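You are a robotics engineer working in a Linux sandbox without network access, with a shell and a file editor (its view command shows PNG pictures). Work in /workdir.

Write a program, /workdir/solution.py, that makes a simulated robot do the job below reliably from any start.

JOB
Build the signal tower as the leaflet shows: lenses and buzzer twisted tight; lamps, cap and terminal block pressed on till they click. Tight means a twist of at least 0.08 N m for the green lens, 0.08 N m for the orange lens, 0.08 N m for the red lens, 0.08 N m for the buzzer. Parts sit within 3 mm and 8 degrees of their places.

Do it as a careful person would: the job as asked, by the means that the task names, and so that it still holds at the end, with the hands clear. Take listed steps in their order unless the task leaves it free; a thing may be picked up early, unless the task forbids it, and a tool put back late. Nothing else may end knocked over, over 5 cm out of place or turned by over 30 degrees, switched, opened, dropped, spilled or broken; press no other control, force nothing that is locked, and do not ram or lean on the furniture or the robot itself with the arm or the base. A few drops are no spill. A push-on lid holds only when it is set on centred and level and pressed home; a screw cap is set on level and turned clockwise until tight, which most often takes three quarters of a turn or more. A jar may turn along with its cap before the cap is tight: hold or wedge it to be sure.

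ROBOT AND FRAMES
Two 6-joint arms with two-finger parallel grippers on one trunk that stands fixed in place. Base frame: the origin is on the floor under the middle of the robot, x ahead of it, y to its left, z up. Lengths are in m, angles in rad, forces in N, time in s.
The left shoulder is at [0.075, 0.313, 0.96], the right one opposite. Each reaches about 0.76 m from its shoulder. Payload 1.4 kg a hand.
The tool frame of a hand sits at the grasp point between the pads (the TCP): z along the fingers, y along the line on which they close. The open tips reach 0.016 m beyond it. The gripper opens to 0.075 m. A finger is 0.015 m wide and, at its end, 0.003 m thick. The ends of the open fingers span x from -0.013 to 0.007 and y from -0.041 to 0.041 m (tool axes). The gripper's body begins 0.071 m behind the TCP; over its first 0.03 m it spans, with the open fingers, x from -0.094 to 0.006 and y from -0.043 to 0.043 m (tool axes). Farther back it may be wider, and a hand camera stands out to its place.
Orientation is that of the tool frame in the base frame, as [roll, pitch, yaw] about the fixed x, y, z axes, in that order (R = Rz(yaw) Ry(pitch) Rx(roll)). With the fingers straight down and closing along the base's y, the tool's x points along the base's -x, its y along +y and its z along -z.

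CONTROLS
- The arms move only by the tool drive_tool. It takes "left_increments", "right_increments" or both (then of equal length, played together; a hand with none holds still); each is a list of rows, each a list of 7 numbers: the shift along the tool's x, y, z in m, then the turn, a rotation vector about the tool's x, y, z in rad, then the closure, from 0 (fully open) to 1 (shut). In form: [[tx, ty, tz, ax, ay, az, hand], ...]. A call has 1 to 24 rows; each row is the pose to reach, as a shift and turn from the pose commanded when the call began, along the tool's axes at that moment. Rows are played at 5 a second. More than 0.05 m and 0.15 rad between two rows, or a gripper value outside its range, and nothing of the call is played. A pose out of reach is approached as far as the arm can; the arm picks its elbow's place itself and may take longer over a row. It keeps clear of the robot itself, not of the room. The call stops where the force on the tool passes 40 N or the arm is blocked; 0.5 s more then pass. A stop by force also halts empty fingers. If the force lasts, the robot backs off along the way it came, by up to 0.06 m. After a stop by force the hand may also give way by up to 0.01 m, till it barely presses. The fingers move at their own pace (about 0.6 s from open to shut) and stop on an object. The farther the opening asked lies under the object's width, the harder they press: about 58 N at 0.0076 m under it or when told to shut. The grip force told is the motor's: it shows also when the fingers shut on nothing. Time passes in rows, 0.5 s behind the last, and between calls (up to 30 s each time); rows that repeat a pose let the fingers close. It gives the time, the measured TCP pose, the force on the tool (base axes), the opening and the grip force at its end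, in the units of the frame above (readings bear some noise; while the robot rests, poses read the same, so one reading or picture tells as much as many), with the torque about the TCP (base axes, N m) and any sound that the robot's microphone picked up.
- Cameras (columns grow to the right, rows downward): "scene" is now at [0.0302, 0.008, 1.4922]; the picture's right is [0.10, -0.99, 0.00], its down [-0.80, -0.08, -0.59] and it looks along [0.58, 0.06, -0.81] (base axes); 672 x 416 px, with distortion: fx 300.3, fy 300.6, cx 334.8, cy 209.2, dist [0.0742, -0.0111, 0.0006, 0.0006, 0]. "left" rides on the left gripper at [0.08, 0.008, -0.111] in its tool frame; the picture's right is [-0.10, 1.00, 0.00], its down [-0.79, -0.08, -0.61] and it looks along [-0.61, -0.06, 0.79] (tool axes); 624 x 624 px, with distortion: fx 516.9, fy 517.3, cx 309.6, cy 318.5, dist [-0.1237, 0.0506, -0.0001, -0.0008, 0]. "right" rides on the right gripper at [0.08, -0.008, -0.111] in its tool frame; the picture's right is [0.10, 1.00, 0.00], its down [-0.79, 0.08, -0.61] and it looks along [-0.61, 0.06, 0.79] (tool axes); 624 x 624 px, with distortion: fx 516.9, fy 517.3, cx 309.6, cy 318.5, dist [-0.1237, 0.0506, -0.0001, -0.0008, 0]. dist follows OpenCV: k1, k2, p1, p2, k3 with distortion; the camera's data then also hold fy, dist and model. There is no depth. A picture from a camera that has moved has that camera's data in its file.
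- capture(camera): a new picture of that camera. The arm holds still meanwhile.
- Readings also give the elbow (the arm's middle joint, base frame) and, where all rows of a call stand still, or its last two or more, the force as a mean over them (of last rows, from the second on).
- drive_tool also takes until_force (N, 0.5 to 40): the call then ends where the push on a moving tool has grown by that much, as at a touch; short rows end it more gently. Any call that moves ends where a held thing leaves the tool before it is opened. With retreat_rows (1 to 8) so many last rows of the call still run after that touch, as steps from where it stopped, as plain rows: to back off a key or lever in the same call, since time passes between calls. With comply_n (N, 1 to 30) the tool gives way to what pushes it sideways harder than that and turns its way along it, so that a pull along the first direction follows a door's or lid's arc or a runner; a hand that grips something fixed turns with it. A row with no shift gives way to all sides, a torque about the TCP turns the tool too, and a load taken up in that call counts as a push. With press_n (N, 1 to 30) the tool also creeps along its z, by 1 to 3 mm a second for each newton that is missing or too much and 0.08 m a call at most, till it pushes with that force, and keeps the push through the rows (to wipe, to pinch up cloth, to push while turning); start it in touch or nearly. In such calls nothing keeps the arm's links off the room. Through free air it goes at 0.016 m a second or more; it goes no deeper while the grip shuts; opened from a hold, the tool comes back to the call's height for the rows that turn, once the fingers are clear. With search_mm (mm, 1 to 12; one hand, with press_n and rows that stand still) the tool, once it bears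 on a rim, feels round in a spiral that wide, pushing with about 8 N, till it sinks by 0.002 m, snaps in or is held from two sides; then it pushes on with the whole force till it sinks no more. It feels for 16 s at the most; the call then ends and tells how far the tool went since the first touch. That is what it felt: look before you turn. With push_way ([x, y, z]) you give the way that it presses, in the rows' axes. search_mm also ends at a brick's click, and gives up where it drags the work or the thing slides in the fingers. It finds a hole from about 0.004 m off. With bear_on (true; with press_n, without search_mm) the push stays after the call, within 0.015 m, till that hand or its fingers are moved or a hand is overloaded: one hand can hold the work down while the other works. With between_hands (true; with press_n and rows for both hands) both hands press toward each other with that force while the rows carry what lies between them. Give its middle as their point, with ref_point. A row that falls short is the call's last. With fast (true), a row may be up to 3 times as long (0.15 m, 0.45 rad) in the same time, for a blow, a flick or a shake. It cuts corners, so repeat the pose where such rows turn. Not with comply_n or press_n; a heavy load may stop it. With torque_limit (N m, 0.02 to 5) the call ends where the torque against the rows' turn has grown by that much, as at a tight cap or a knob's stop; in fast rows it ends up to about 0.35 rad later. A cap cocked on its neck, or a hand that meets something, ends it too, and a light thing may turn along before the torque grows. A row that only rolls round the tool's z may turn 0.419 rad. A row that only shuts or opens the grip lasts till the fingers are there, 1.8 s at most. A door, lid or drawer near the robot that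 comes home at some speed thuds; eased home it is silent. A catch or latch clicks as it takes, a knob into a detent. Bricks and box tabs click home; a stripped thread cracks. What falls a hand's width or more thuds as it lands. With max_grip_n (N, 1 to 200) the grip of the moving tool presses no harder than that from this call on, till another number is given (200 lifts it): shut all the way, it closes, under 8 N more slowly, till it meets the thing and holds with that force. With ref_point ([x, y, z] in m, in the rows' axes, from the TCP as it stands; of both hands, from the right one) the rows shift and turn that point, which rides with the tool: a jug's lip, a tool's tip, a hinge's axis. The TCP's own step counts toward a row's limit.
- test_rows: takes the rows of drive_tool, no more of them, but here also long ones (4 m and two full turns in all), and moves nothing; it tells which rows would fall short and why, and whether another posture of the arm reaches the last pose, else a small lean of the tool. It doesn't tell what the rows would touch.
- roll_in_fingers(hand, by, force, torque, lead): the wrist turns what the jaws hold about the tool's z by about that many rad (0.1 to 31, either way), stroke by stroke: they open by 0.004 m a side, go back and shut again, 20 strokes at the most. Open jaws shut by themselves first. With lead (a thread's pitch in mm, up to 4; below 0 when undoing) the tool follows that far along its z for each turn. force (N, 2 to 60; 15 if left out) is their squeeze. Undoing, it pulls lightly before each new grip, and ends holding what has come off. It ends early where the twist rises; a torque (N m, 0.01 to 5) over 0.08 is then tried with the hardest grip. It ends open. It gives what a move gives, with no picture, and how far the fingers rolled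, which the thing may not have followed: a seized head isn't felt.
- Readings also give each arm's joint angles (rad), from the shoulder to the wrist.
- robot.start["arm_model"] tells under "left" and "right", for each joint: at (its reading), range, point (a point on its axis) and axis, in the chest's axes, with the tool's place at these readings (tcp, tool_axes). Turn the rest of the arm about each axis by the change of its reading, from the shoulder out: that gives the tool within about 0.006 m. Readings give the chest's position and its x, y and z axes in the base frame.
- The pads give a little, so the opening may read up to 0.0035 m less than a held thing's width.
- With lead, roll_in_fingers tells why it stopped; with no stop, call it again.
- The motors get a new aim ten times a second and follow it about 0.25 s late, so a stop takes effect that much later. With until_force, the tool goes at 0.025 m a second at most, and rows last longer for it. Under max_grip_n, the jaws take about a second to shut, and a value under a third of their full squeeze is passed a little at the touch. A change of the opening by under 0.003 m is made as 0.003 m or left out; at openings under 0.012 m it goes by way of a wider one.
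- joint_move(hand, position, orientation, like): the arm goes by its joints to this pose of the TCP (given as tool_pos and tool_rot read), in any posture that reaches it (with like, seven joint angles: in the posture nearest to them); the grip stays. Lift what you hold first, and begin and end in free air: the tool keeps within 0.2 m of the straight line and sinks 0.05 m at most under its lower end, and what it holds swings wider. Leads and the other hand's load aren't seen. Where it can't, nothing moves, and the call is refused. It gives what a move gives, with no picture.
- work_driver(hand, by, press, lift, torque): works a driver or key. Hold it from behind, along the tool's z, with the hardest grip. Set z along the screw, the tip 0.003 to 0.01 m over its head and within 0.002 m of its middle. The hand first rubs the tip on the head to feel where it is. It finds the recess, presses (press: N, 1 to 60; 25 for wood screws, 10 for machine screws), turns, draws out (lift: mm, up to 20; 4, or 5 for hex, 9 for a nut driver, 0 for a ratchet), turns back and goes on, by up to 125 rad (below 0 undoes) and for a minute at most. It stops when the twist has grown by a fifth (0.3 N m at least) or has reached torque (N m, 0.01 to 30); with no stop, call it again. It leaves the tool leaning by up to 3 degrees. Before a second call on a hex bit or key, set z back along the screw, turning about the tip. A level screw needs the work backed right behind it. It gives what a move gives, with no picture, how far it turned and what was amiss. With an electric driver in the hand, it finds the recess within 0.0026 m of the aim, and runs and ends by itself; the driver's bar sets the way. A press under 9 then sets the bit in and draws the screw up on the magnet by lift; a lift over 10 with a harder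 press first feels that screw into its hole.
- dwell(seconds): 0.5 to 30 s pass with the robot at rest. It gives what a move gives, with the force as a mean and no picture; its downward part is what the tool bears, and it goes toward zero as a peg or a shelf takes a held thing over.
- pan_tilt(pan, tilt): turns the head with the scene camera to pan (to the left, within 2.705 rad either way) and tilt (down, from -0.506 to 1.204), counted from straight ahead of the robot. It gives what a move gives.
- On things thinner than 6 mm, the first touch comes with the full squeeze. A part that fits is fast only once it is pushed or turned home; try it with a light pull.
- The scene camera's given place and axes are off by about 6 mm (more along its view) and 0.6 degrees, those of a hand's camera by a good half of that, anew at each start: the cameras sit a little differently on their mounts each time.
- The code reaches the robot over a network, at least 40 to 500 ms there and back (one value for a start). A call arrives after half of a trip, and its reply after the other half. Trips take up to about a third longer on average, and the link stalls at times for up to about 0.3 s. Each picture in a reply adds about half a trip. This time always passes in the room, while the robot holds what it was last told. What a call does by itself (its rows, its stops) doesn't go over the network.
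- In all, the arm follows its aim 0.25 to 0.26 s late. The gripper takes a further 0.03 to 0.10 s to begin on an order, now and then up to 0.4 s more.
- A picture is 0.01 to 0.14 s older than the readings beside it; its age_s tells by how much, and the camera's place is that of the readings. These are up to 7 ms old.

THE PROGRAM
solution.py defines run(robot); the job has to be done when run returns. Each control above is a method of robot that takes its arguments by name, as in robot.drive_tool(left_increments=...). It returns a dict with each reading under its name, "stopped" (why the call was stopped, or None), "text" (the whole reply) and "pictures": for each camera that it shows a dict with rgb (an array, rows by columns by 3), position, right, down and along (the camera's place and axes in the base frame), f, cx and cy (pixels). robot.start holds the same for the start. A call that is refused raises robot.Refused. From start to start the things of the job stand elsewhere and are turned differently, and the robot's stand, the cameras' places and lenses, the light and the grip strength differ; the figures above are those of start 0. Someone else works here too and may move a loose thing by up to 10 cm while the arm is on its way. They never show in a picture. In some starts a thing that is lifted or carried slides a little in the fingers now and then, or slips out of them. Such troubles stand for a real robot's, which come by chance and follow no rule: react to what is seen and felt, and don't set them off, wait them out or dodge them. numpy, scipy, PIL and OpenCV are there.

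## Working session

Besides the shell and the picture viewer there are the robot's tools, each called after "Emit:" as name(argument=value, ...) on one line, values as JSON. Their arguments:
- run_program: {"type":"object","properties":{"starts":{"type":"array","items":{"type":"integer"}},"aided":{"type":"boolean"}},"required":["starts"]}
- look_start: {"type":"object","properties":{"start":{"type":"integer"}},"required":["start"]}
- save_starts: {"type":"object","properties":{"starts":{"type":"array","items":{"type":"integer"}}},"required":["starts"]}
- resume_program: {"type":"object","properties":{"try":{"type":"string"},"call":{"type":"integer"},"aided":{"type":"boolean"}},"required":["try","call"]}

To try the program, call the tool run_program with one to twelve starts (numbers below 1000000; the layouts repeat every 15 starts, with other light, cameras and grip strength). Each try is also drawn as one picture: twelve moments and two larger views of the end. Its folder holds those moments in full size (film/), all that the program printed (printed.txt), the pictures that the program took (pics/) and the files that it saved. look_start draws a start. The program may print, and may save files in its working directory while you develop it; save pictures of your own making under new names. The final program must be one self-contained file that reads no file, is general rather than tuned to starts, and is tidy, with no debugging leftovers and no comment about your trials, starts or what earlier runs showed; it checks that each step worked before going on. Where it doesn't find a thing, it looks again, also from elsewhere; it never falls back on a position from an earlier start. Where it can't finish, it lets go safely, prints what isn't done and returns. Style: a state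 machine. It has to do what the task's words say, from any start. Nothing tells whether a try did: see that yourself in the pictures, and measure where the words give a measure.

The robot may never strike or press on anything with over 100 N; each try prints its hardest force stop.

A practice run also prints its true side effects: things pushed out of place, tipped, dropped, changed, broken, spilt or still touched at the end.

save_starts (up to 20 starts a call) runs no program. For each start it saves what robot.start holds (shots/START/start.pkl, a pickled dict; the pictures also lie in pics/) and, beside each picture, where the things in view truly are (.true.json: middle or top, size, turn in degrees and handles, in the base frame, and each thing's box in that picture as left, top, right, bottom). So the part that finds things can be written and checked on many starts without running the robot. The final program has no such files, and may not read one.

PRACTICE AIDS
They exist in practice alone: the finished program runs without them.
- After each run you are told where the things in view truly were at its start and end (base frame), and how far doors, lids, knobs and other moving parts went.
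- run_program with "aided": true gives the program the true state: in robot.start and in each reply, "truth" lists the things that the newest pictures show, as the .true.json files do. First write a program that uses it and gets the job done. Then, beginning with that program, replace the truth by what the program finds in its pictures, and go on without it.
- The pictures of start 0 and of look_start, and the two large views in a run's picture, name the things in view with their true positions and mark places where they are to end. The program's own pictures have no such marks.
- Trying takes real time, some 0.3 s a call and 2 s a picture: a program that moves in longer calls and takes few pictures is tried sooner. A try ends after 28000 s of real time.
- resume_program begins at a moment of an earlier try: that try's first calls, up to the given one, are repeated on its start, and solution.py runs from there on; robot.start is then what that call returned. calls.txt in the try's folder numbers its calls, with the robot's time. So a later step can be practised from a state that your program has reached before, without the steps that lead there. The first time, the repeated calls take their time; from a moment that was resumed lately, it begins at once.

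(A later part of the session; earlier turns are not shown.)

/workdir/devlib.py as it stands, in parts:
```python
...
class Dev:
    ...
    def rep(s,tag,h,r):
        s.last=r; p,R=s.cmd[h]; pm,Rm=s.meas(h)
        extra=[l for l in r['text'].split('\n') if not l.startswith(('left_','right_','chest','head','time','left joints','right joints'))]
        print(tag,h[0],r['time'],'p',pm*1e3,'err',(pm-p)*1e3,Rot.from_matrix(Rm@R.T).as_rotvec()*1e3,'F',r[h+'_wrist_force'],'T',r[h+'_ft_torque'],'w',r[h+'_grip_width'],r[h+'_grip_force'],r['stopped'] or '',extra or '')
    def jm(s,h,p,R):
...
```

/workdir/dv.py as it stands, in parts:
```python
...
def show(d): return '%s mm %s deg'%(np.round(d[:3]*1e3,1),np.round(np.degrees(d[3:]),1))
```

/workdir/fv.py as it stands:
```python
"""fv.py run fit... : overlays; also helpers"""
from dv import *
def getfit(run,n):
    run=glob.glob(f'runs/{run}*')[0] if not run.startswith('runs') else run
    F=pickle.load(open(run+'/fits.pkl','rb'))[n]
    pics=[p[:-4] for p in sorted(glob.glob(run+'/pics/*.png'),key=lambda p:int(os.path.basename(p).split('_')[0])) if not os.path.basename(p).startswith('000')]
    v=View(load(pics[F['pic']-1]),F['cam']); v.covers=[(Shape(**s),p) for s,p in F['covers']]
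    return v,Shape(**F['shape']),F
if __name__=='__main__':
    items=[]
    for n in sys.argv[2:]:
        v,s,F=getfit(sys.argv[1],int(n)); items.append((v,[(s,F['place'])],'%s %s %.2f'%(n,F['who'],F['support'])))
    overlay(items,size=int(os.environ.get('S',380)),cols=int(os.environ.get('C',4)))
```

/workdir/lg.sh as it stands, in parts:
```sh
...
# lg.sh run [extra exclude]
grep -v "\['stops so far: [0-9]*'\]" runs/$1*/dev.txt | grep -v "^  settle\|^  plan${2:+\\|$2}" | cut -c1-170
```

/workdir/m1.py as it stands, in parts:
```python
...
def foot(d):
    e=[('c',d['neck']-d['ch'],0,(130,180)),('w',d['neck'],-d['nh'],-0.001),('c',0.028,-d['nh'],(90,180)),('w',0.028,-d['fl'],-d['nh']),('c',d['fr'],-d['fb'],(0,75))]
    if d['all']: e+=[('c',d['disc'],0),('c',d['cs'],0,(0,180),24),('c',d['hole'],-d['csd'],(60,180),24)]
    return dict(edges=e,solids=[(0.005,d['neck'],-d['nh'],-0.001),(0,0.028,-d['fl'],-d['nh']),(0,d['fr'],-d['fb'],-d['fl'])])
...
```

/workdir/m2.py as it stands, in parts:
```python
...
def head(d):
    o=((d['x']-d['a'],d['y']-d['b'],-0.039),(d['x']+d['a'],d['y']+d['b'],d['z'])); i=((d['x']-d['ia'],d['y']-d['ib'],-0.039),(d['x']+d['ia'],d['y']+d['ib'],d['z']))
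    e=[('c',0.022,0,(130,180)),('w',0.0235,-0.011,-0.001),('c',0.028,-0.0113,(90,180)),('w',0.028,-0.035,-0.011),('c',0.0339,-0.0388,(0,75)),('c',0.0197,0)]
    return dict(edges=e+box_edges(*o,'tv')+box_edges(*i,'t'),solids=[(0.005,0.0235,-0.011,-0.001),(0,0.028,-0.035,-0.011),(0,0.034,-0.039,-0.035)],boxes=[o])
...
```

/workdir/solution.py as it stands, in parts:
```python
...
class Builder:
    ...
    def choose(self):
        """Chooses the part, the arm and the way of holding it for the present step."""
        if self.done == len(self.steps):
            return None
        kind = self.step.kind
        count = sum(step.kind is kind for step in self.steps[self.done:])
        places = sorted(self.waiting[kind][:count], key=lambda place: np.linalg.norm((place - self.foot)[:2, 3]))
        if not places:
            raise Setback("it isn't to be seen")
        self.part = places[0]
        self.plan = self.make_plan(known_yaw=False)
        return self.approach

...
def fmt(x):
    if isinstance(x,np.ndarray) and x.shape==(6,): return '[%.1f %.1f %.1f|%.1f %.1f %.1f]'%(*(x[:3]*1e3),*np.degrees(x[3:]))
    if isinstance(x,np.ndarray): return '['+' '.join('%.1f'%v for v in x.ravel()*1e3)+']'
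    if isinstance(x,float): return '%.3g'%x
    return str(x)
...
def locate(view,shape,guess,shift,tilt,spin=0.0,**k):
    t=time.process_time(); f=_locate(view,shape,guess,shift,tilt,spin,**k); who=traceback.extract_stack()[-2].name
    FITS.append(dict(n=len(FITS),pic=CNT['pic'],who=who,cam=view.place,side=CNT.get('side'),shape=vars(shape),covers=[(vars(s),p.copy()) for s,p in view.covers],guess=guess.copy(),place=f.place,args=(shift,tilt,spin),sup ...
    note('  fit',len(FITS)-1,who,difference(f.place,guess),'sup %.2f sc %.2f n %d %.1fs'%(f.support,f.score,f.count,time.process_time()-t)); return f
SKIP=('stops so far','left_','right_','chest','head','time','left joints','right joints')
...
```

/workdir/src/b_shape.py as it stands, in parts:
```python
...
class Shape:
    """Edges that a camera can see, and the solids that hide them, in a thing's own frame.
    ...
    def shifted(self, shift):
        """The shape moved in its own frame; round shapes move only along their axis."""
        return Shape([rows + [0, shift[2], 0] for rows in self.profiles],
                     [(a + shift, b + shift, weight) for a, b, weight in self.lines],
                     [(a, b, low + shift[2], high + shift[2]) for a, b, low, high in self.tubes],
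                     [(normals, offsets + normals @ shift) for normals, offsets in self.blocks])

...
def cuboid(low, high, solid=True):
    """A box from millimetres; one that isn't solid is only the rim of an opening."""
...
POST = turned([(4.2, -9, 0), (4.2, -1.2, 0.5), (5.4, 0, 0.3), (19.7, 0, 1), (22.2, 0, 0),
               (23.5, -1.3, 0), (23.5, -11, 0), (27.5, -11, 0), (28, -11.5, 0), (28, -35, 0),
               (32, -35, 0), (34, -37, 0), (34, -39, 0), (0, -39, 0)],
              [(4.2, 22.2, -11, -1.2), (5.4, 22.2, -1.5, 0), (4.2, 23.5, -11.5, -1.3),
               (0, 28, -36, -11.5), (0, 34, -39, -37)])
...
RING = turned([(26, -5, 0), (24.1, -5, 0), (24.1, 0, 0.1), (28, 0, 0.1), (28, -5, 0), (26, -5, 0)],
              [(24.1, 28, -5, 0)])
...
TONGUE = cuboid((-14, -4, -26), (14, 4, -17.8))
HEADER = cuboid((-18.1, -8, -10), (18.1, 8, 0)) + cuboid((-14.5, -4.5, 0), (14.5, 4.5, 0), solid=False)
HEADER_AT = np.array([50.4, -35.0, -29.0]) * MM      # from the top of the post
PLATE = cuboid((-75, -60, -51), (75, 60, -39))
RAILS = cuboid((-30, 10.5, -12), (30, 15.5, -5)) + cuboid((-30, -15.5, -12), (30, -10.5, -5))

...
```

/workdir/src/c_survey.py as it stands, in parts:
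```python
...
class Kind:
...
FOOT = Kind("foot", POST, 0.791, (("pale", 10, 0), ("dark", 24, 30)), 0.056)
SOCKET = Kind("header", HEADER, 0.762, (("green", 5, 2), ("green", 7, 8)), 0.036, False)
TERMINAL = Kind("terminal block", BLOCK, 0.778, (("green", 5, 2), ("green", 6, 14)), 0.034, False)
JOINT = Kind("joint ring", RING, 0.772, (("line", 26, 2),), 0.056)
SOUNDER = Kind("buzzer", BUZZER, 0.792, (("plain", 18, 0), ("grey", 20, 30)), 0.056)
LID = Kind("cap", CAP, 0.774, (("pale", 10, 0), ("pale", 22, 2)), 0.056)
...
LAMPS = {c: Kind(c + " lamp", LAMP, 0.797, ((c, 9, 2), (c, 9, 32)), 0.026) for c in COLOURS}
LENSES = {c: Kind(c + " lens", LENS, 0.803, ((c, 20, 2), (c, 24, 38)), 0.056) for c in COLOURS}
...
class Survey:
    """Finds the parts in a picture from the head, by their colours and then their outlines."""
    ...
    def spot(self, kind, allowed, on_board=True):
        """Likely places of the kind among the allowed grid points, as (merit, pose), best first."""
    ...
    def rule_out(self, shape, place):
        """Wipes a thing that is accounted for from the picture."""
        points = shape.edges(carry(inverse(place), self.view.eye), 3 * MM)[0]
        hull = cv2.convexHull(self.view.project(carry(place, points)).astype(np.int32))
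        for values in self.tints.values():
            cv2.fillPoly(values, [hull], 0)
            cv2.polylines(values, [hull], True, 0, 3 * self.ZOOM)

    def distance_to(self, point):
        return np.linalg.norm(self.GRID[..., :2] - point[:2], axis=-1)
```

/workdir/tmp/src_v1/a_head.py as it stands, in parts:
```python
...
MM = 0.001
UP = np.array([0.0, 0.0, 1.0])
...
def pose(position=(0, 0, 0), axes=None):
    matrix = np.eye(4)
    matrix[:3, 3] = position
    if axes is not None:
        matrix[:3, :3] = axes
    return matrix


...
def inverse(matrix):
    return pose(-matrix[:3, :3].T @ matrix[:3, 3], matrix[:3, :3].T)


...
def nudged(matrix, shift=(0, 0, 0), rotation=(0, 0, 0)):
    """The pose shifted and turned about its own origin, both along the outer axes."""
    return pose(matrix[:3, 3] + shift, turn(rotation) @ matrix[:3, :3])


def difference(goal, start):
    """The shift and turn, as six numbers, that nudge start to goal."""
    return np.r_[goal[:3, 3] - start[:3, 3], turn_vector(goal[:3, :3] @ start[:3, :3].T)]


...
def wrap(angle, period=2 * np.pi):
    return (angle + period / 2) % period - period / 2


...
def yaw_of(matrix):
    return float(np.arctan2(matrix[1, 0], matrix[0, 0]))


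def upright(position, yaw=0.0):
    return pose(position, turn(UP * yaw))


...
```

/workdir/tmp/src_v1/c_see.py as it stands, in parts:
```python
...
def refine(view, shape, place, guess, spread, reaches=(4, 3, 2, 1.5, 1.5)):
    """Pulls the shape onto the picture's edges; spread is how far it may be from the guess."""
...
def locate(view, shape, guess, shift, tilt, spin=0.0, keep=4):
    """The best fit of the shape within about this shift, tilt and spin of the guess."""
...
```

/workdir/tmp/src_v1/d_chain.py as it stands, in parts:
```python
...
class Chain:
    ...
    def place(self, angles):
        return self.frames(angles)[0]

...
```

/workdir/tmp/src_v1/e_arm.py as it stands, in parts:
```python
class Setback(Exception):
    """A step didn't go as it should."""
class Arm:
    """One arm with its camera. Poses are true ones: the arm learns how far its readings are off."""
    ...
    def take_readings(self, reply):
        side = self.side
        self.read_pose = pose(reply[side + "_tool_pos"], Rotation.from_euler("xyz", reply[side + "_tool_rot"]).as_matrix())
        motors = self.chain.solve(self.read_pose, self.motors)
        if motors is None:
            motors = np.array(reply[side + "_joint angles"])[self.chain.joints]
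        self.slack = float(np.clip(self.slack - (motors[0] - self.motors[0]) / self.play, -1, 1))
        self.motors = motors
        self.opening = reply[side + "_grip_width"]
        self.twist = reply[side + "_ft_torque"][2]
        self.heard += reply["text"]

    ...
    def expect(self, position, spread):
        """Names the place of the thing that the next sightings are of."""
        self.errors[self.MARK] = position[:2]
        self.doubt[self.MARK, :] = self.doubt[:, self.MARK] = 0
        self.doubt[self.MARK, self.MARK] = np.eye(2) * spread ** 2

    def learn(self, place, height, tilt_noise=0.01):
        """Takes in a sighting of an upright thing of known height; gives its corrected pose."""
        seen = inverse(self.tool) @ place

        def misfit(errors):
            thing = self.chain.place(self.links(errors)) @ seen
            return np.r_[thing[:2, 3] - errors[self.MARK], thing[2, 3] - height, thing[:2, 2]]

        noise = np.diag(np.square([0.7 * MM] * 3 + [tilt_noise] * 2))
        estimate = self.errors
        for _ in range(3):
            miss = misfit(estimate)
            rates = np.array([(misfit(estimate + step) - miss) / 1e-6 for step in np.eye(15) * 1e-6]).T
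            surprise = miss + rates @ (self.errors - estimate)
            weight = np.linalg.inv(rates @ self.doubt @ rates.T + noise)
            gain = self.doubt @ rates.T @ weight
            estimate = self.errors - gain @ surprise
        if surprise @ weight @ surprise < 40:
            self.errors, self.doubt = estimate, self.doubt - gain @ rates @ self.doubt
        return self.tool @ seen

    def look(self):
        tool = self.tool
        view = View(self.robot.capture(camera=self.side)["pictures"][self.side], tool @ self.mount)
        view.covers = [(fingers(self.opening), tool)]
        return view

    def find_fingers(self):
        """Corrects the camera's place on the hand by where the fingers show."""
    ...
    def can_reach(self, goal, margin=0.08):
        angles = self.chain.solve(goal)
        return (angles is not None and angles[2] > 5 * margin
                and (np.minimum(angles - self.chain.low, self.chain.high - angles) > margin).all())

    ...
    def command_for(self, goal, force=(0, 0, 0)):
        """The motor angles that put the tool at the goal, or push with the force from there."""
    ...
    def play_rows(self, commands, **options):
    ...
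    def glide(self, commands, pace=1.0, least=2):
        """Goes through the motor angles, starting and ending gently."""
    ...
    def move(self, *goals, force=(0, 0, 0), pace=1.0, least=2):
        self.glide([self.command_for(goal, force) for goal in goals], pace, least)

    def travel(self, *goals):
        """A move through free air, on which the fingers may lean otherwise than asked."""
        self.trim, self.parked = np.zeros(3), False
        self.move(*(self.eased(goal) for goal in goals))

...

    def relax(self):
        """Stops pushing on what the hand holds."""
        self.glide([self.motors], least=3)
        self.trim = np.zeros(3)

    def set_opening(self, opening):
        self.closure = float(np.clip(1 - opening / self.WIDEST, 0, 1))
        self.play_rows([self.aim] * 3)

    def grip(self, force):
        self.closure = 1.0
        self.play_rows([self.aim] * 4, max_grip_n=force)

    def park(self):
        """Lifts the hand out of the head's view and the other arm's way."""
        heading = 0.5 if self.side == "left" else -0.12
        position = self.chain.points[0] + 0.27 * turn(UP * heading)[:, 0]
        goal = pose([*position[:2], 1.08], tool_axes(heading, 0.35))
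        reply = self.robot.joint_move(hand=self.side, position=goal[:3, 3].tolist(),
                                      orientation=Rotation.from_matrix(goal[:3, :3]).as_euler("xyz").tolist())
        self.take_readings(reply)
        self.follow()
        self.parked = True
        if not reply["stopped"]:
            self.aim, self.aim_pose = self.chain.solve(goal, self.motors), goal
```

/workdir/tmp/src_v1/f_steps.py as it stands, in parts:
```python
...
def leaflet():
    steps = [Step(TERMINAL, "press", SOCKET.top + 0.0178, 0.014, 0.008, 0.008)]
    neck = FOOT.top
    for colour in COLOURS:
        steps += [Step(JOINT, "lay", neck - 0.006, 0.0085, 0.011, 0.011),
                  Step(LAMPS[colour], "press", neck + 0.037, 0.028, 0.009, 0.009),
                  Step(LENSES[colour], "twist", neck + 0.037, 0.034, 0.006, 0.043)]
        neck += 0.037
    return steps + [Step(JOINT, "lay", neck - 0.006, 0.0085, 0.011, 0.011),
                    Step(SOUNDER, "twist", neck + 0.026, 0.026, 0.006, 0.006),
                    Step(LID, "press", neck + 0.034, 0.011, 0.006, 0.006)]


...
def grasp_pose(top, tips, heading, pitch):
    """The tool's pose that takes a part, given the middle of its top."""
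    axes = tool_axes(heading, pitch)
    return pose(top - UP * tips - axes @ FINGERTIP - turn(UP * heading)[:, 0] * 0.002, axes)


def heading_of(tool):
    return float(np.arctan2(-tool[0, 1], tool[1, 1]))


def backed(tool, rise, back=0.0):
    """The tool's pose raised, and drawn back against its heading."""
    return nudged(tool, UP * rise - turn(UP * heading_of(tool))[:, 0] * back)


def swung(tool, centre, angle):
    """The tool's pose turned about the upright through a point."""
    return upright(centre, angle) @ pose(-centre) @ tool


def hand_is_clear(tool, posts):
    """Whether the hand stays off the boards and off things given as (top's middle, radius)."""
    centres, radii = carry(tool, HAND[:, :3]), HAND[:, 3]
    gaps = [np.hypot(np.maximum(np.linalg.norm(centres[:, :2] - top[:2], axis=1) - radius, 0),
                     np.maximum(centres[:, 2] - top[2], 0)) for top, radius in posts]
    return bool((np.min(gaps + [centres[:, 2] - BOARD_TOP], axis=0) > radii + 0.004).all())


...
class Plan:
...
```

View /workdir/tmp/a.png

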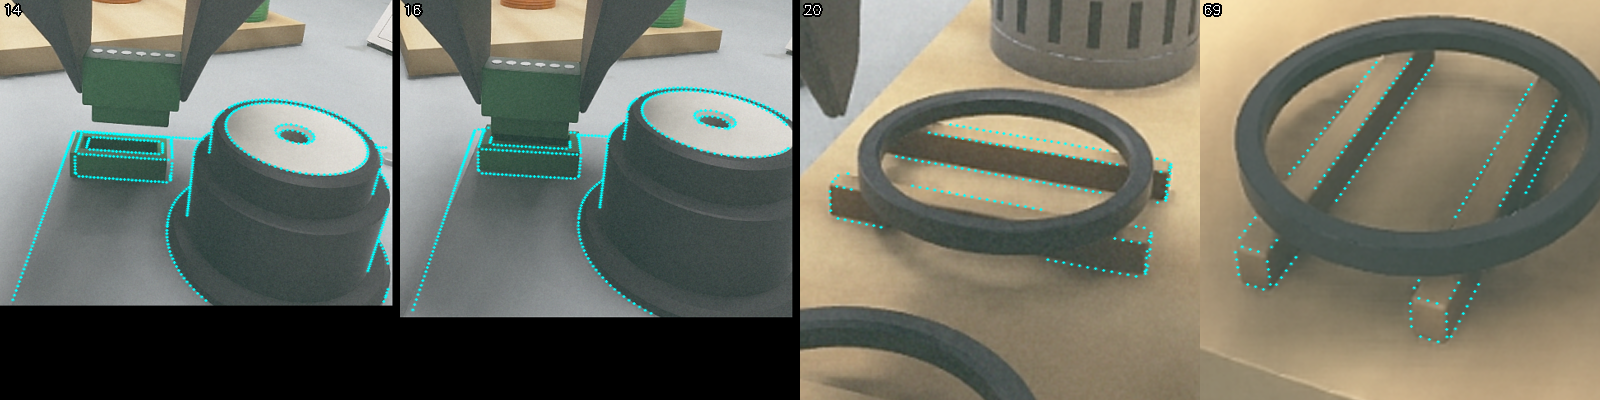

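```bash
cd /workdir && cat > t17.py <<'EOF'
from fv import *
items=[]
for run,ns in (('012',(14,16,18)),('013',(14,16)),('009',(14,18))):
  for n in ns:
    v,s,F=getfit(run,n); v.covers=v.covers[:-1]
    g=F['place']@pose(-HEADER_AT); g=upright(g[:3,3],yaw_of(g))
    p=locate(v,POST,g,0.004,0.03); rel=(inverse(p.place)@F['place']); 
    v.covers.append((POST,p.place)); v.covers.append((HEADER,F['place']))
    sp=np.array([1e-3]*3+[0.01,0.01,0.1]); q=refine(v,PLATE,p.place,p.place,sp,(8,6,4,3,2,1.5))
    d=F['place'][:3,3]-p.place[:3,3]; 
    print(run,n,'r %.1f dz %.1f'%(np.hypot(*d[:2])*1e3,d[2]*1e3),'in header frame',(F['place'][:3,:3].T@d*1e3),'plate frame',q.place[:3,:3].T@d*1e3,'sup %.2f'%q.support,'yaws',np.degrees([yaw_of(F['place']),yaw_of(q.place)]),show(difference(q.place,p.place))[:22])
EOF
python3 t17.py
```

```text
012 14 r 63.0 dz -28.9 in header frame [ 52.32 -35.39 -28.46] plate frame [ 52.03 -35.26 -29.14] sup 0.98 yaws [160.26 160.48] [ 0.2 -0.5 -0.9] mm [-
012 16 r 62.7 dz -28.5 in header frame [ 52.13 -34.79 -28.48] plate frame [ 52.27 -34.59 -28.47] sup 0.96 yaws [160.19 160.13] [-0.1 -0.4 -0.7] mm [-
012 18 r 62.5 dz -28.3 in header frame [ 52.66 -33.79 -28.17] plate frame [ 52.25 -34.32 -28.3 ] sup 0.98 yaws [159.81 160.33] [-0.1 -0.3 -0.7] mm [-
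013 14 r 62.8 dz -28.8 in header frame [ 52.27 -35.22 -28.38] plate frame [ 52.14 -35.13 -28.72] sup 0.98 yaws [159.84 160.1 ] [-0.1 -0.4 -0.7] mm [-
013 16 r 62.7 dz -28.5 in header frame [ 52.4  -34.67 -28.29] plate frame [ 52.23 -34.75 -28.5 ] sup 0.98 yaws [159.7  159.94] [-0.1 -0.4 -0.7] mm [-
009 14 r 62.9 dz -28.8 in header frame [ 52.44 -35.12 -28.2 ] plate frame [ 52.17 -35.07 -28.78] sup 0.99 yaws [159.54 159.86] [-0.  -0.4 -0.7] mm [-
009 18 r 62.8 dz -28.5 in header frame [ 52.42 -34.92 -28.21] plate frame [ 52.15 -34.99 -28.63] sup 1.00 yaws [159.08 159.46] [ 0.  -0.4 -0.7] mm [-
```

```bash
cd /workdir && python3 - <<'EOF'
p='src/b_shape.py'; s=open(p).read()
s=s.replace('''HEADER_AT = np.array([50.4, -35.0, -29.0]) * MM      # from the top of the post
PLATE = cuboid((-75, -60, -51), (75, 60, -39))
''','''HEADER_AT = np.array([52.2, -35.0, -28.5]) * MM      # from the top of the post
PLATE = cuboid((-75, -60, -51), (75, 60, -39.6)) + HEADER.shifted(HEADER_AT)
''')
open(p,'w').write(s)
p='src/c_survey.py'; s=open(p).read()
s=s.replace('''HEADER, 0.762,''','''HEADER, 0.7625,''')
open(p,'w').write(s)

p='src/e_arm.py'; s=open(p).read()
s=s.replace('''            self.errors, self.doubt = estimate, self.doubt - gain @ rates @ self.doubt
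        return''','''            self.errors, self.doubt = estimate, self.doubt - gain @ rates @ self.doubt
        else:
            self.expect(place[:3, 3], 0.005)
        return''')
a=s.index('    def relax(self):'); b=s.index('    def park(self):')
s=s[:a]+'''    def relax(self):
        """Stops pushing, and stays where it is."""
        self.glide([self.motors])
        self.trim = np.zeros(3)

    def push(self, goal, force):
        """Pushes down from the goal for a moment; tells whether something clicked."""
        self.heard = ""
        forces = np.interp(np.arange(24), [-1, 9, 13, 22], [0, force, force, 0])
        self.play_rows([self.command_for(goal, -UP * value) for value in forces])
        return "snap" in self.heard or "click" in self.heard

    def set_opening(self, opening):
        self.closure = float(np.clip(1 - opening / self.WIDEST, 0, 1))
        self.play_rows([self.motors] * 3)

    def grip(self, force):
        self.closure, self.trim = 1.0, np.zeros(3)
        self.play_rows([self.motors] * 4, max_grip_n=force)

'''+s[b:]
s=s.replace('''        self.heard += reply["text"]''','''        self.heard += "".join(line for line in reply["text"].splitlines() if line.startswith("heard"))''')
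open(p,'w').write(s)

p='src/f_steps.py'; s=open(p).read()
s=s.replace('''SOCKET.top + 0.0178, 0.014, 0.008, 0.008)''','''SOCKET.top + 0.018, 0.014, 0.008, 0.037)''').replace("neck - 0.006, 0.0085,","neck - 0.006, 0.010,")
open(p,'w').write(s)
EOF
cat > src/g_build.py <<'EOF'


# ---------------------------------------------------------------- the job

class Builder:
    """The state machine: each state is a method that returns the next one."""
    STROKE = 0.4        # how far the hand swings to either side in a twist
    TIGHT = 0.15        # the twist, in N m, that counts as tight beyond the joints' friction
    PATIENCE = 8        # setbacks allowed in one step

    def __init__(self, robot):
        self.robot = robot
        self.arms = [Arm(robot, "left"), Arm(robot, "right")]
        self.untaught = list(self.arms)
        self.steps = leaflet()
        self.done = 0                           # how many steps are finished
        self.setbacks = 0                       # in the present step
        self.foot = upright(UP * FOOT.top)      # pose of the top of its post
        self.waiting = {}                       # kind -> likely poses, best first
        self.part = None                        # pose of the present part where it waits
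        self.plan = None
        self.held = None                        # the part's pose in the tool's frame
        self.seated = False                     # whether the part has been set on its seat
        self.fast = False                       # whether it has clicked or is tight

    def run(self):
        state = self.start
        while state:
            try:
                state = state()
            except (Setback, self.robot.Refused) as reason:
                print(f"{self.step.kind.name}: {reason}")
                self.setbacks += 1
                state = (self.recover if self.setbacks < self.PATIENCE else
                         self.give_up if self.setbacks < self.PATIENCE + 3 else None)
        missing = [step.kind.name for step in self.steps[self.done:]]
        print("Not done: " + ", ".join(missing) if missing else "The tower is built.")

    @property
    def step(self):
        return self.steps[min(self.done, len(self.steps) - 1)]

    @property
    def arm(self):
        return self.plan.arm

    # -- the tower so far

    def tower(self, count=None):
        """The shape of the tower after so many steps, and the pose of its top."""
        parts = [(FOOT, FOOT.top)] + [(s.kind, s.top) for s in self.steps[1:self.done if count is None else count]]
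        top = max(height for _, height in parts)
        shape = sum((kind.shape.shifted(UP * (height - top)) for kind, height in parts), Shape())
        return shape, upright([*self.foot[:2, 3], top], yaw_of(self.foot))

    def home(self):
        """The pose where the present part belongs."""
        seat = self.foot @ pose(HEADER_AT) if self.step.kind is TERMINAL else self.foot
        return upright([*seat[:2, 3], self.step.top], yaw_of(self.foot))

    def see_tower(self, arm, view, shift=0.004, tilt=0.03):
        shape, guess = self.tower()
        fit = locate(view, shape, guess, shift, tilt)
        if fit.support < 0.55:
            raise Setback("the tower isn't where it was")
        if self.step.kind is TERMINAL and self.held is not None:
            turns = [fit.place @ upright((0, 0, 0), angle) for angle in np.arange(-5, 6) * 1.5 * shift]
            fit = max((refine(view, shape + PLATE, place, place, [0.002] * 3 + [0.02] * 3) for place in turns),
                      key=lambda fit: fit.score)
        place = arm.learn(fit.place, guess[2, 3])
        self.foot = upright([*place[:2, 3], FOOT.top], yaw_of(place))

    def spot_tower(self, survey):
        shape, top = self.tower()
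        shown = next((s for s in reversed(self.steps[1:self.done]) if s.kind is not JOINT), None)
        height = top[2, 3]
        spots = ((*FOOT.spots[1][:2], (height - FOOT.top) / MM + 30), shown.kind.spots[0]) if shown else FOOT.spots
        near = survey.distance_to(self.foot[:3, 3]) < (0.15 if self.foot[0, 3] else 9)
        found = survey.spot(Kind("foot", shape, height, spots, FOOT.width), near, on_board=False)
        if not found:
            raise Setback("the foot isn't to be seen")
        self.foot[:2, 3] = found[0][1][:2, 3]
        if self.done == 0:
            away = survey.distance_to(self.foot[:3, 3])
            for _, header in survey.spot(SOCKET, (away > 0.045) & (away < 0.08), on_board=False)[:1]:
                bearing = np.arctan2(*(header - self.foot)[1::-1, 3]) - np.arctan2(*HEADER_AT[1::-1])
                self.foot = upright(self.foot[:3, 3], bearing)

    # -- keeping clear

    def obstacles(self, taken=None):
        """What stands on the bench, as (top's middle, radius); the tower comes first."""
        posts = [(self.tower()[1][:3, 3], 0.03)]
        for kind, places in self.waiting.items():
            count = sum(step.kind is kind for step in self.steps[self.done:])
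            posts += [(place[:3, 3], kind.width / 2) for place in places[:count] if place is not taken]
        return posts

    def safe_height(self):
        return max(self.tower(self.done + self.seated)[1][2, 3], 0.803) + (0.045 if self.held is None else 0.06)

    def go_over(self, arm, goal):
        """Takes the hand to the goal over all that stands."""
        for other in self.arms:
            if other is not arm:
                self.withdraw(other)
        arm.travel(*(nudged(place, UP * max(self.safe_height() - place[2, 3], 0)) for place in (arm.tool, goal)), goal)

    def withdraw(self, arm):
        if not arm.parked:
            arm.travel(nudged(arm.tool, UP * max(self.safe_height() - arm.tool[2, 3], 0.005)))
            arm.park()

    # -- planning a step

    def make_plan(self, known_yaw):
        step, home, posts = self.step, self.home(), self.obstacles(self.part)

        def works(arm, top, heading, pitch, rise, posts):
            grasp = grasp_pose(top, step.tips, heading, pitch)
            return (hand_is_clear(grasp, posts) and arm.can_reach(backed(grasp, 0, -0.008))
                    and arm.can_reach(backed(grasp, rise, -0.008)))

        plans = []
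        for arm in self.arms:
            from_part, from_home = arm.chain.bearing(self.part[:3, 3]), arm.chain.bearing(home[:3, 3])
            takes, puts = ([base + swing for swing in (0, 0.25, -0.25, 0.5, -0.5)] for base in (from_part, from_home))
            groups = [(takes, puts)]
            if known_yaw and step.kind is TERMINAL:
                groups = [(headings(self.part, [side], from_part), headings(home, [side], from_home))
                          for side in (np.pi / 2, 0)]
            elif known_yaw:
                groups = [(headings(self.part, (np.pi / 2, 0, 0.3, -0.3, 0.6, -0.6), from_part), puts)]
            for takes, puts in groups:
                for pitch in np.arange(0.35, 0.9, 0.05):
                    put = next((h for h in puts if works(arm, home[:3, 3], h, pitch, step.clears + 0.01,
                                                         posts[step.kind.round:])), None)
                    take = None if put is None else next(
                        (h for h in takes if works(arm, self.part[:3, 3], h, pitch, step.tips + 0.01, posts)), None)
                    if take is not None:
                        cost = pitch + 0.2 * (abs(take - from_part) + abs(put - from_home) + abs(from_part))
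                        plans.append((cost, Plan(arm, pitch, take, put)))
                        break
        if not plans:
            raise Setback("no arm reaches both it and its place")
        return min(plans, key=lambda item: item[0])[1]

    def part_grasp(self):
        return grasp_pose(self.part[:3, 3], self.step.tips, self.plan.take, self.plan.pitch)

    def tool_for(self, height):
        """The tool's pose that holds the part upright at this height over its home."""
        home = self.home()
        goal = nudged(home, UP * height) @ inverse(self.held)
        swing = wrap(self.plan.put - heading_of(goal))
        return swung(goal, home[:3, 3], swing if self.step.kind.round else np.pi * round(swing / np.pi))

    def height(self):
        """How far the held part is above its home."""
        return (self.arm.tool @ self.held)[2, 3] - self.step.top

    # -- seeing the part

    def see_part(self, view, shift, tilt, spin=0.0):
        kind, arm = self.step.kind, self.arm
        fit = locate(view, kind.shape, self.part, shift, tilt, spin)
        if fit.support < 0.55:
            raise Setback("it isn't where it was")
        place = arm.learn(fit.place, kind.top, 0.01 if kind.width > 0.05 else 0.03)
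        self.part[:] = upright(place[:3, 3], yaw_of(place))
        view.covers.append((kind.shape, fit.place))
        return fit.place

    def see_held(self, view, shift=0.003, tilt=0.04):
        kind, tool = self.step.kind, self.arm.tool
        shape = kind.shape + TONGUE if kind is TERMINAL else kind.shape
        fit = locate(view, shape, tool @ self.held, shift, tilt, 0.0 if kind.round else tilt)
        if fit.support < 0.5:
            fit = locate(view, shape, tool @ self.held, 0.015, 0.25, 0.0 if kind.round else 0.1)
        if fit.support < 0.45:
            raise Setback("it doesn't show in the fingers")
        self.held = inverse(tool) @ fit.place
        view.covers.append((shape, fit.place))

    # -- states

    def start(self):
        for arm in self.arms:
            arm.park()
            arm.set_opening(arm.WIDEST)
        return self.survey

    def survey(self):
        """Finds the tower and the parts that wait, from the head."""
        self.robot.pan_tilt(pan=0.1, tilt=1.0)
        survey = Survey(self.robot.capture(camera="scene")["pictures"]["scene"])
        self.spot_tower(survey)
        if self.held is not None:
            return self.bring
        survey.rule_out(*self.tower())
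        free = survey.distance_to(self.foot[:3, 3]) > 0.085
        self.waiting = {}
        for kind in (*LENSES.values(), *LAMPS.values(), TERMINAL, LID, SOUNDER, JOINT):
            count = sum(step.kind is kind for step in self.steps[self.done:])
            if count:
                self.waiting[kind] = [place for _, place in survey.spot(kind, free)]
                for place in self.waiting[kind][:count]:
                    survey.rule_out(kind.shape, place)
                    free &= survey.distance_to(place[:3, 3]) > 0.03
        return self.calibrate if self.untaught else self.choose

    def calibrate(self):
        """Each arm looks at the foot from several sides, and so learns its own errors."""
        arm = self.untaught[0]
        arm.expect(self.foot[:3, 3], 0.008 if arm is self.arms[0] else 0.003)
        bearing = arm.chain.bearing(self.foot[:3, 3])
        mounted = False
        for swing, rise, shift, tilt in ((0, 0.055, 0.04, 0.17), (0.45, 0.025, 0.015, 0.07),
                                         (-0.45, 0.025, 0.015, 0.07), (0, 0.02, 0.008, 0.04)):
            arm.travel(backed(grasp_pose(self.foot[:3, 3], 0, bearing + swing, 0.5), rise, 0.8 * rise))
            mounted = mounted or arm.find_fingers()
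            self.see_tower(arm, arm.look(), shift, tilt)
        self.withdraw(self.untaught.pop(0))
        return self.calibrate if self.untaught else self.choose

    def choose(self):
        """Chooses the part, the arm and the way of holding it for the present step."""
        kind = self.step.kind
        count = sum(step.kind is kind for step in self.steps[self.done:])
        places = sorted(self.waiting[kind][:count], key=lambda place: np.linalg.norm((place - self.foot)[:2, 3]))
        if not places:
            raise Setback("it isn't to be seen")
        self.part = places[0]
        self.plan = self.make_plan(known_yaw=False)
        return self.approach

    def approach(self):
        """Finds the part with the hand's camera."""
        step, arm = self.step, self.arm
        arm.expect(self.part[:3, 3], 0.01)
        self.go_over(arm, backed(self.part_grasp(), step.tips + 0.03, 0.035))
        view = arm.look()
        place = self.see_part(view, 0.025, 0.06, 0.0 if step.kind.round else np.pi / 2)
        if step.kind is JOINT:
            rails = locate(view, RAILS, place, 0.004, 0.02, np.pi / 2)
            self.part[:] = upright(self.part[:3, 3], yaw_of(rails.place))
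        if step.kind in (JOINT, TERMINAL):
            self.plan = self.make_plan(known_yaw=True)
            self.arm.expect(self.part[:3, 3], 0.003)
            self.go_over(self.arm, backed(self.part_grasp(), step.tips + 0.02, 0.02))
            self.see_part(self.arm.look(), 0.015, 0.05, 0.0 if step.kind.round else 0.1)
        return self.take

    def take(self):
        """Grips the part and lifts it."""
        step, arm = self.step, self.arm
        arm.set_opening(step.kind.width + 0.03)
        arm.travel(backed(self.part_grasp(), step.tips + 0.006))
        self.see_part(arm.look(), 0.005, 0.03, 0.0 if step.kind.round else 0.05)
        arm.settle(self.part_grasp(), 1.0 * MM, 1.0 * MM)
        arm.grip(30 if step.way == "press" else 15)
        self.held = inverse(arm.tool) @ self.part
        if not self.holds():
            raise Setback("the fingers didn't shut on it")
        arm.move(backed(arm.tool, 0.025), pace=0.5)
        return self.bring

    def holds(self):
        """Whether the fingers stand as far apart as the part is wide."""
        widths = (0.034, 0.014) if self.step.kind is TERMINAL else (self.step.kind.width,)
        return self.held is not None and any(abs(self.arm.opening + 0.001 - width) < 0.003 for width in widths)

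    def bring(self):
        """Carries the part over its place."""
        step, arm = self.step, self.arm
        self.go_over(arm, self.tool_for(step.clears + 0.015))
        arm.expect(self.foot[:3, 3], 0.004)
        view = arm.look()
        self.see_held(view, 0.006, 0.1)
        self.see_tower(arm, view, 0.02, 0.05)
        arm.settle(self.tool_for(step.clears + 0.006), 1.5 * MM, 3 * MM)
        return self.line_up

    def line_up(self):
        """Holds the part just over its seat, till the picture shows them in line."""
        step, arm = self.step, self.arm
        for _ in range(5):
            arm.settle(self.tool_for(step.meets + 0.003))
            view = arm.look()
            self.see_held(view)
            self.see_tower(arm, view)
            miss = difference(self.tool_for(step.meets) @ self.held, arm.tool @ self.held)
            if np.hypot(*miss[:2]) < 0.8 * MM and np.linalg.norm(miss[3:]) < 0.025:
                break
        return self.seat

    def seat(self):
        """Lowers the part into its seat and feels whether it goes in."""
        step, arm = self.step, self.arm
        self.seated = True
        arm.move(self.tool_for(step.meets - 0.004), pace=0.3, least=5)
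        arm.move(self.tool_for(self.height() - 0.002), force=-3 * UP, least=4)
        if step.way == "press":
            return self.press
        if self.height() > step.meets - 0.002:
            return self.back_off
        return self.twist if step.way == "twist" else self.release

    def press(self):
        for force in (18, 25, 32):
            if self.arm.push(self.tool_for(0.002), force):
                self.fast = True
                return self.release
        return self.back_off

    def back_off(self):
        """Pulls lightly on a part that didn't seem to go in."""
        step, arm = self.step, self.arm
        arm.move(self.tool_for(step.meets + 0.006), pace=0.5, least=5)
        if step.way == "press" and self.height() < 0.003:
            self.fast = True
            return self.release
        self.seated = False
        self.setbacks += 1
        return self.line_up if self.setbacks < self.PATIENCE else self.give_up

    def twist(self):
        """Turns the part clockwise, stroke by stroke, with a grip so light that it slides once it is tight."""
        arm, centre, middle = self.arm, self.home()[:3, 3], self.tool_for(0.001)
        stroke = next((angle for angle in self.STROKE * np.array([1, 0.75, 0.5]) if all(
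            arm.can_reach(swung(middle, centre, end), 0.04) for end in (angle, -angle))), 0.3 * self.STROKE)
        arc = [swung(middle, centre, angle) for angle in np.linspace(stroke, -stroke, 7)]
        firm = 0
        for turned_by in np.arange(0, 4 * np.pi, 2 * stroke):
            if turned_by:
                arm.set_opening(0.072)
                arm.move(*arc[::-1])
            arm.grip(8 + max(turned_by - 6, 0))
            arm.move(*arc[0 if turned_by else 3:], force=-UP * (3 if turned_by < 2 and not firm else 0), pace=0.7)
            firm = firm + 1 if arm.twist > self.TIGHT else 0
            arm.relax()
            if firm == 2:
                self.fast = True
                return self.release
        raise Setback("it doesn't get tight")

    def release(self):
        arm = self.arm
        arm.relax()
        arm.set_opening(arm.opening + 0.02)
        self.held = None
        arm.move(backed(arm.tool, self.step.tips + 0.004), backed(arm.tool, self.step.tips + 0.015, 0.015), pace=0.5)
        return self.check

    def check(self):
        """Looks whether the part sits where it belongs."""
        step, view = self.step, self.arm.look()
        if step.kind is JOINT:
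            shape, top = self.tower(self.done + 1)
            place = locate(view, shape, top, 0.006, 0.04).place @ inverse(top)
            view.covers.append((self.tower()[0], place @ top))
            fit = refine(view, RING, place @ self.home(), place @ self.home(), [0.001] * 3 + [0.02] * 3)
        else:
            if step.kind is TERMINAL:
                view.covers.append((POST, self.foot))
            fit = locate(view, step.kind.shape, self.home(), 0.008, 0.05, 0.0 if step.kind.round else 0.05)
        miss = difference(fit.place, self.home())
        if fit.support < 0.5 or abs(miss[2]) > 0.003 or np.hypot(*miss[3:5]) > 0.1:
            raise Setback("it doesn't sit where it belongs")
        if step.way != "lay" and not self.fast:
            raise Setback("it isn't fast")
        self.waiting[step.kind] = [place for place in self.waiting[step.kind] if place is not self.part]
        self.done, self.setbacks, self.seated, self.fast = self.done + 1, 0, False, False
        return self.choose if self.done < len(self.steps) else self.finish

    def finish(self):
        for arm in self.arms:
            self.withdraw(arm)

    def recover(self):
        """Sorts out where the part is after a setback, and looks anew."""
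        if self.held is not None and self.seated:
            return self.release
        if self.held is not None and not self.holds():
            self.held = None
            self.arm.set_opening(Arm.WIDEST)
        if self.seated:
            return self.give_up
        self.finish()
        return self.survey

    def give_up(self):
        if self.held is not None:
            self.arm.set_opening(Arm.WIDEST)
            self.held = None
        return self.finish


def run(robot):
    Builder(robot).run()
EOF
python3 - <<'EOF'
p='/workdir/src/f_steps.py'; s=open(p).read()
s=s.replace('''def backed(''','''def headings(place, angles, bearing):
    """The headings at these angles to a thing, from either end, nearest to the bearing first."""
    return [bearing + swing for swing in sorted((wrap(yaw_of(place) + angle - bearing, np.pi) for angle in angles), key=abs)]


def backed(''')
open(p,'w').write(s)
EOF
cat > devrun.py <<'EOF'


# ================= dev only
import pickle, time, traceback, os
LOGF=open('dev.txt','w'); FITS=[]; CNT=dict(pic=0,call=0); B=None
def fmt(x):
    if isinstance(x,np.ndarray) and x.shape==(6,): return '[%.1f %.1f %.1f|%.1f %.1f %.1f]'%(*(x[:3]*1e3),*np.degrees(x[3:]))
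    if isinstance(x,np.ndarray): return '['+' '.join('%.1f'%v for v in x.ravel()*1e3)+']'
    if isinstance(x,float): return '%.3g'%x
    return str(x)
def note(*a): print(*map(fmt,a),file=LOGF,flush=True)
def keep(view,shape,guess,f,args,who,t):
    FITS.append(dict(n=len(FITS),pic=CNT['pic'],who=who,cam=view.place,side=CNT.get('side'),shape=vars(shape),covers=[(vars(s),p.copy()) for s,p in view.covers],guess=guess.copy(),place=f.place,args=args,support=f.support,score=f.score,step=B.done))
    note('  fit',len(FITS)-1,who,difference(f.place,guess),'sup %.2f sc %.2f n %d %.1fs'%(f.support,f.score,f.count,time.process_time()-t)); return f
_locate=locate
def locate(view,shape,guess,shift,tilt,spin=0.0,**k):
    t=time.process_time(); return keep(view,shape,guess,_locate(view,shape,guess,shift,tilt,spin,**k),(shift,tilt,spin),traceback.extract_stack(limit=2)[0].name,t)
_refine=refine
def refine(view,shape,place,guess,*a,**k):
    t=time.process_time(); f=_refine(view,shape,place,guess,*a,**k); who=traceback.extract_stack(limit=2)[0].name
    return keep(view,shape,guess,f,None,who,t) if who in('check',) else f
SKIP=('stops so far','left_','right_','chest','head','time','left joints','right joints')
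class Wrap:
    def __init__(s,r): s.r=r; s.start=r.start; s.Refused=r.Refused; s.last=None
    def __getattr__(s,name):
        def call(**k):
            CNT['call']+=1; r=getattr(s.r,name)(**k)
            if name=='capture':
                CNT['pic']+=1; CNT['side']=k['camera']; s.truth=r.get('truth')
                if k['camera']=='scene': note('  scene pic',CNT['pic'])
            else:
                s.last=r; extra=[l[:90] for l in r['text'].split('\n') if not l.startswith(SKIP)]
                if extra: note('  !!',CNT['call'],name,extra,*([] if not B.plan else ['tool',B.arm.tool[:3,3],'w',r[B.arm.side+'_grip_width']]))
            return r
        return call
def wrap_state(name):
    f=getattr(Builder,name)
    def g(self):
        note('##',name,self.done,self.step.kind.name,'call',CNT['call'],'foot',self.foot[:2,3])
        try: r=f(self)
        except Exception as e: note('  XX',name,self.done,self.step.kind.name,repr(e)[:130]); raise
        if name in('choose','approach') and self.plan: note('  plan',self.arm.side,self.plan.pitch,self.plan.take,self.plan.put,'part',self.part[:3,3],yaw_of(self.part))
        if name in('take','line_up','seat','press','back_off') and self.held is not None: state(self,name)
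        return r
    setattr(Builder,name,g)
_settle=Arm.settle
def settle(self,goal,*a,**k):
    c=CNT['call']; _settle(self,goal,*a,**k); note('  settle',CNT['call']-c,difference(self.tool,goal),'trim',self.trim)
Arm.settle=settle
_push=Arm.push
def push(self,goal,force):
    r=_push(self,goal,force); state(B,'push %d %s'%(force,r)); return r
Arm.push=push
_relax=Arm.relax
def relax(self):
    if traceback.extract_stack(limit=2)[0].name=='twist': state(B,'stroke')
    _relax(self)
Arm.relax=relax
def state(b,tag):
    a=b.arm; r=b.robot.last; s=a.side
    d=difference(a.tool@b.held,b.tool_for(0)@b.held)
    note('   ',tag,d,'F',r[s+'_wrist_force'],'Tz',r[s+'_ft_torque'][2],'w',r[s+'_grip_width'],r[s+'_grip_force'])
def run(robot):
    global B
    for n in STATES:
        if hasattr(Builder,n): wrap_state(n)
    b=B=Builder(Wrap(robot))
    try: PREP(b); b.run()
    finally:
        for a in b.arms: note(a.side,'off',np.degrees(a.errors[:6]).round(1).tolist(),'gain',(a.errors[6:12]*100).round(1).tolist(),'play',a.errors[12])
        note('END done',b.done); pickle.dump(FITS,open('fits.pkl','wb'))
STATES='start survey calibrate choose approach take bring line_up seat press back_off twist release check recover give_up'.split()
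def PREP(b): pass
EOF
python3 mk.py devrun.py && python3 -c "import solution" ; rm -f dev.txt
```

```text
(no output)
```

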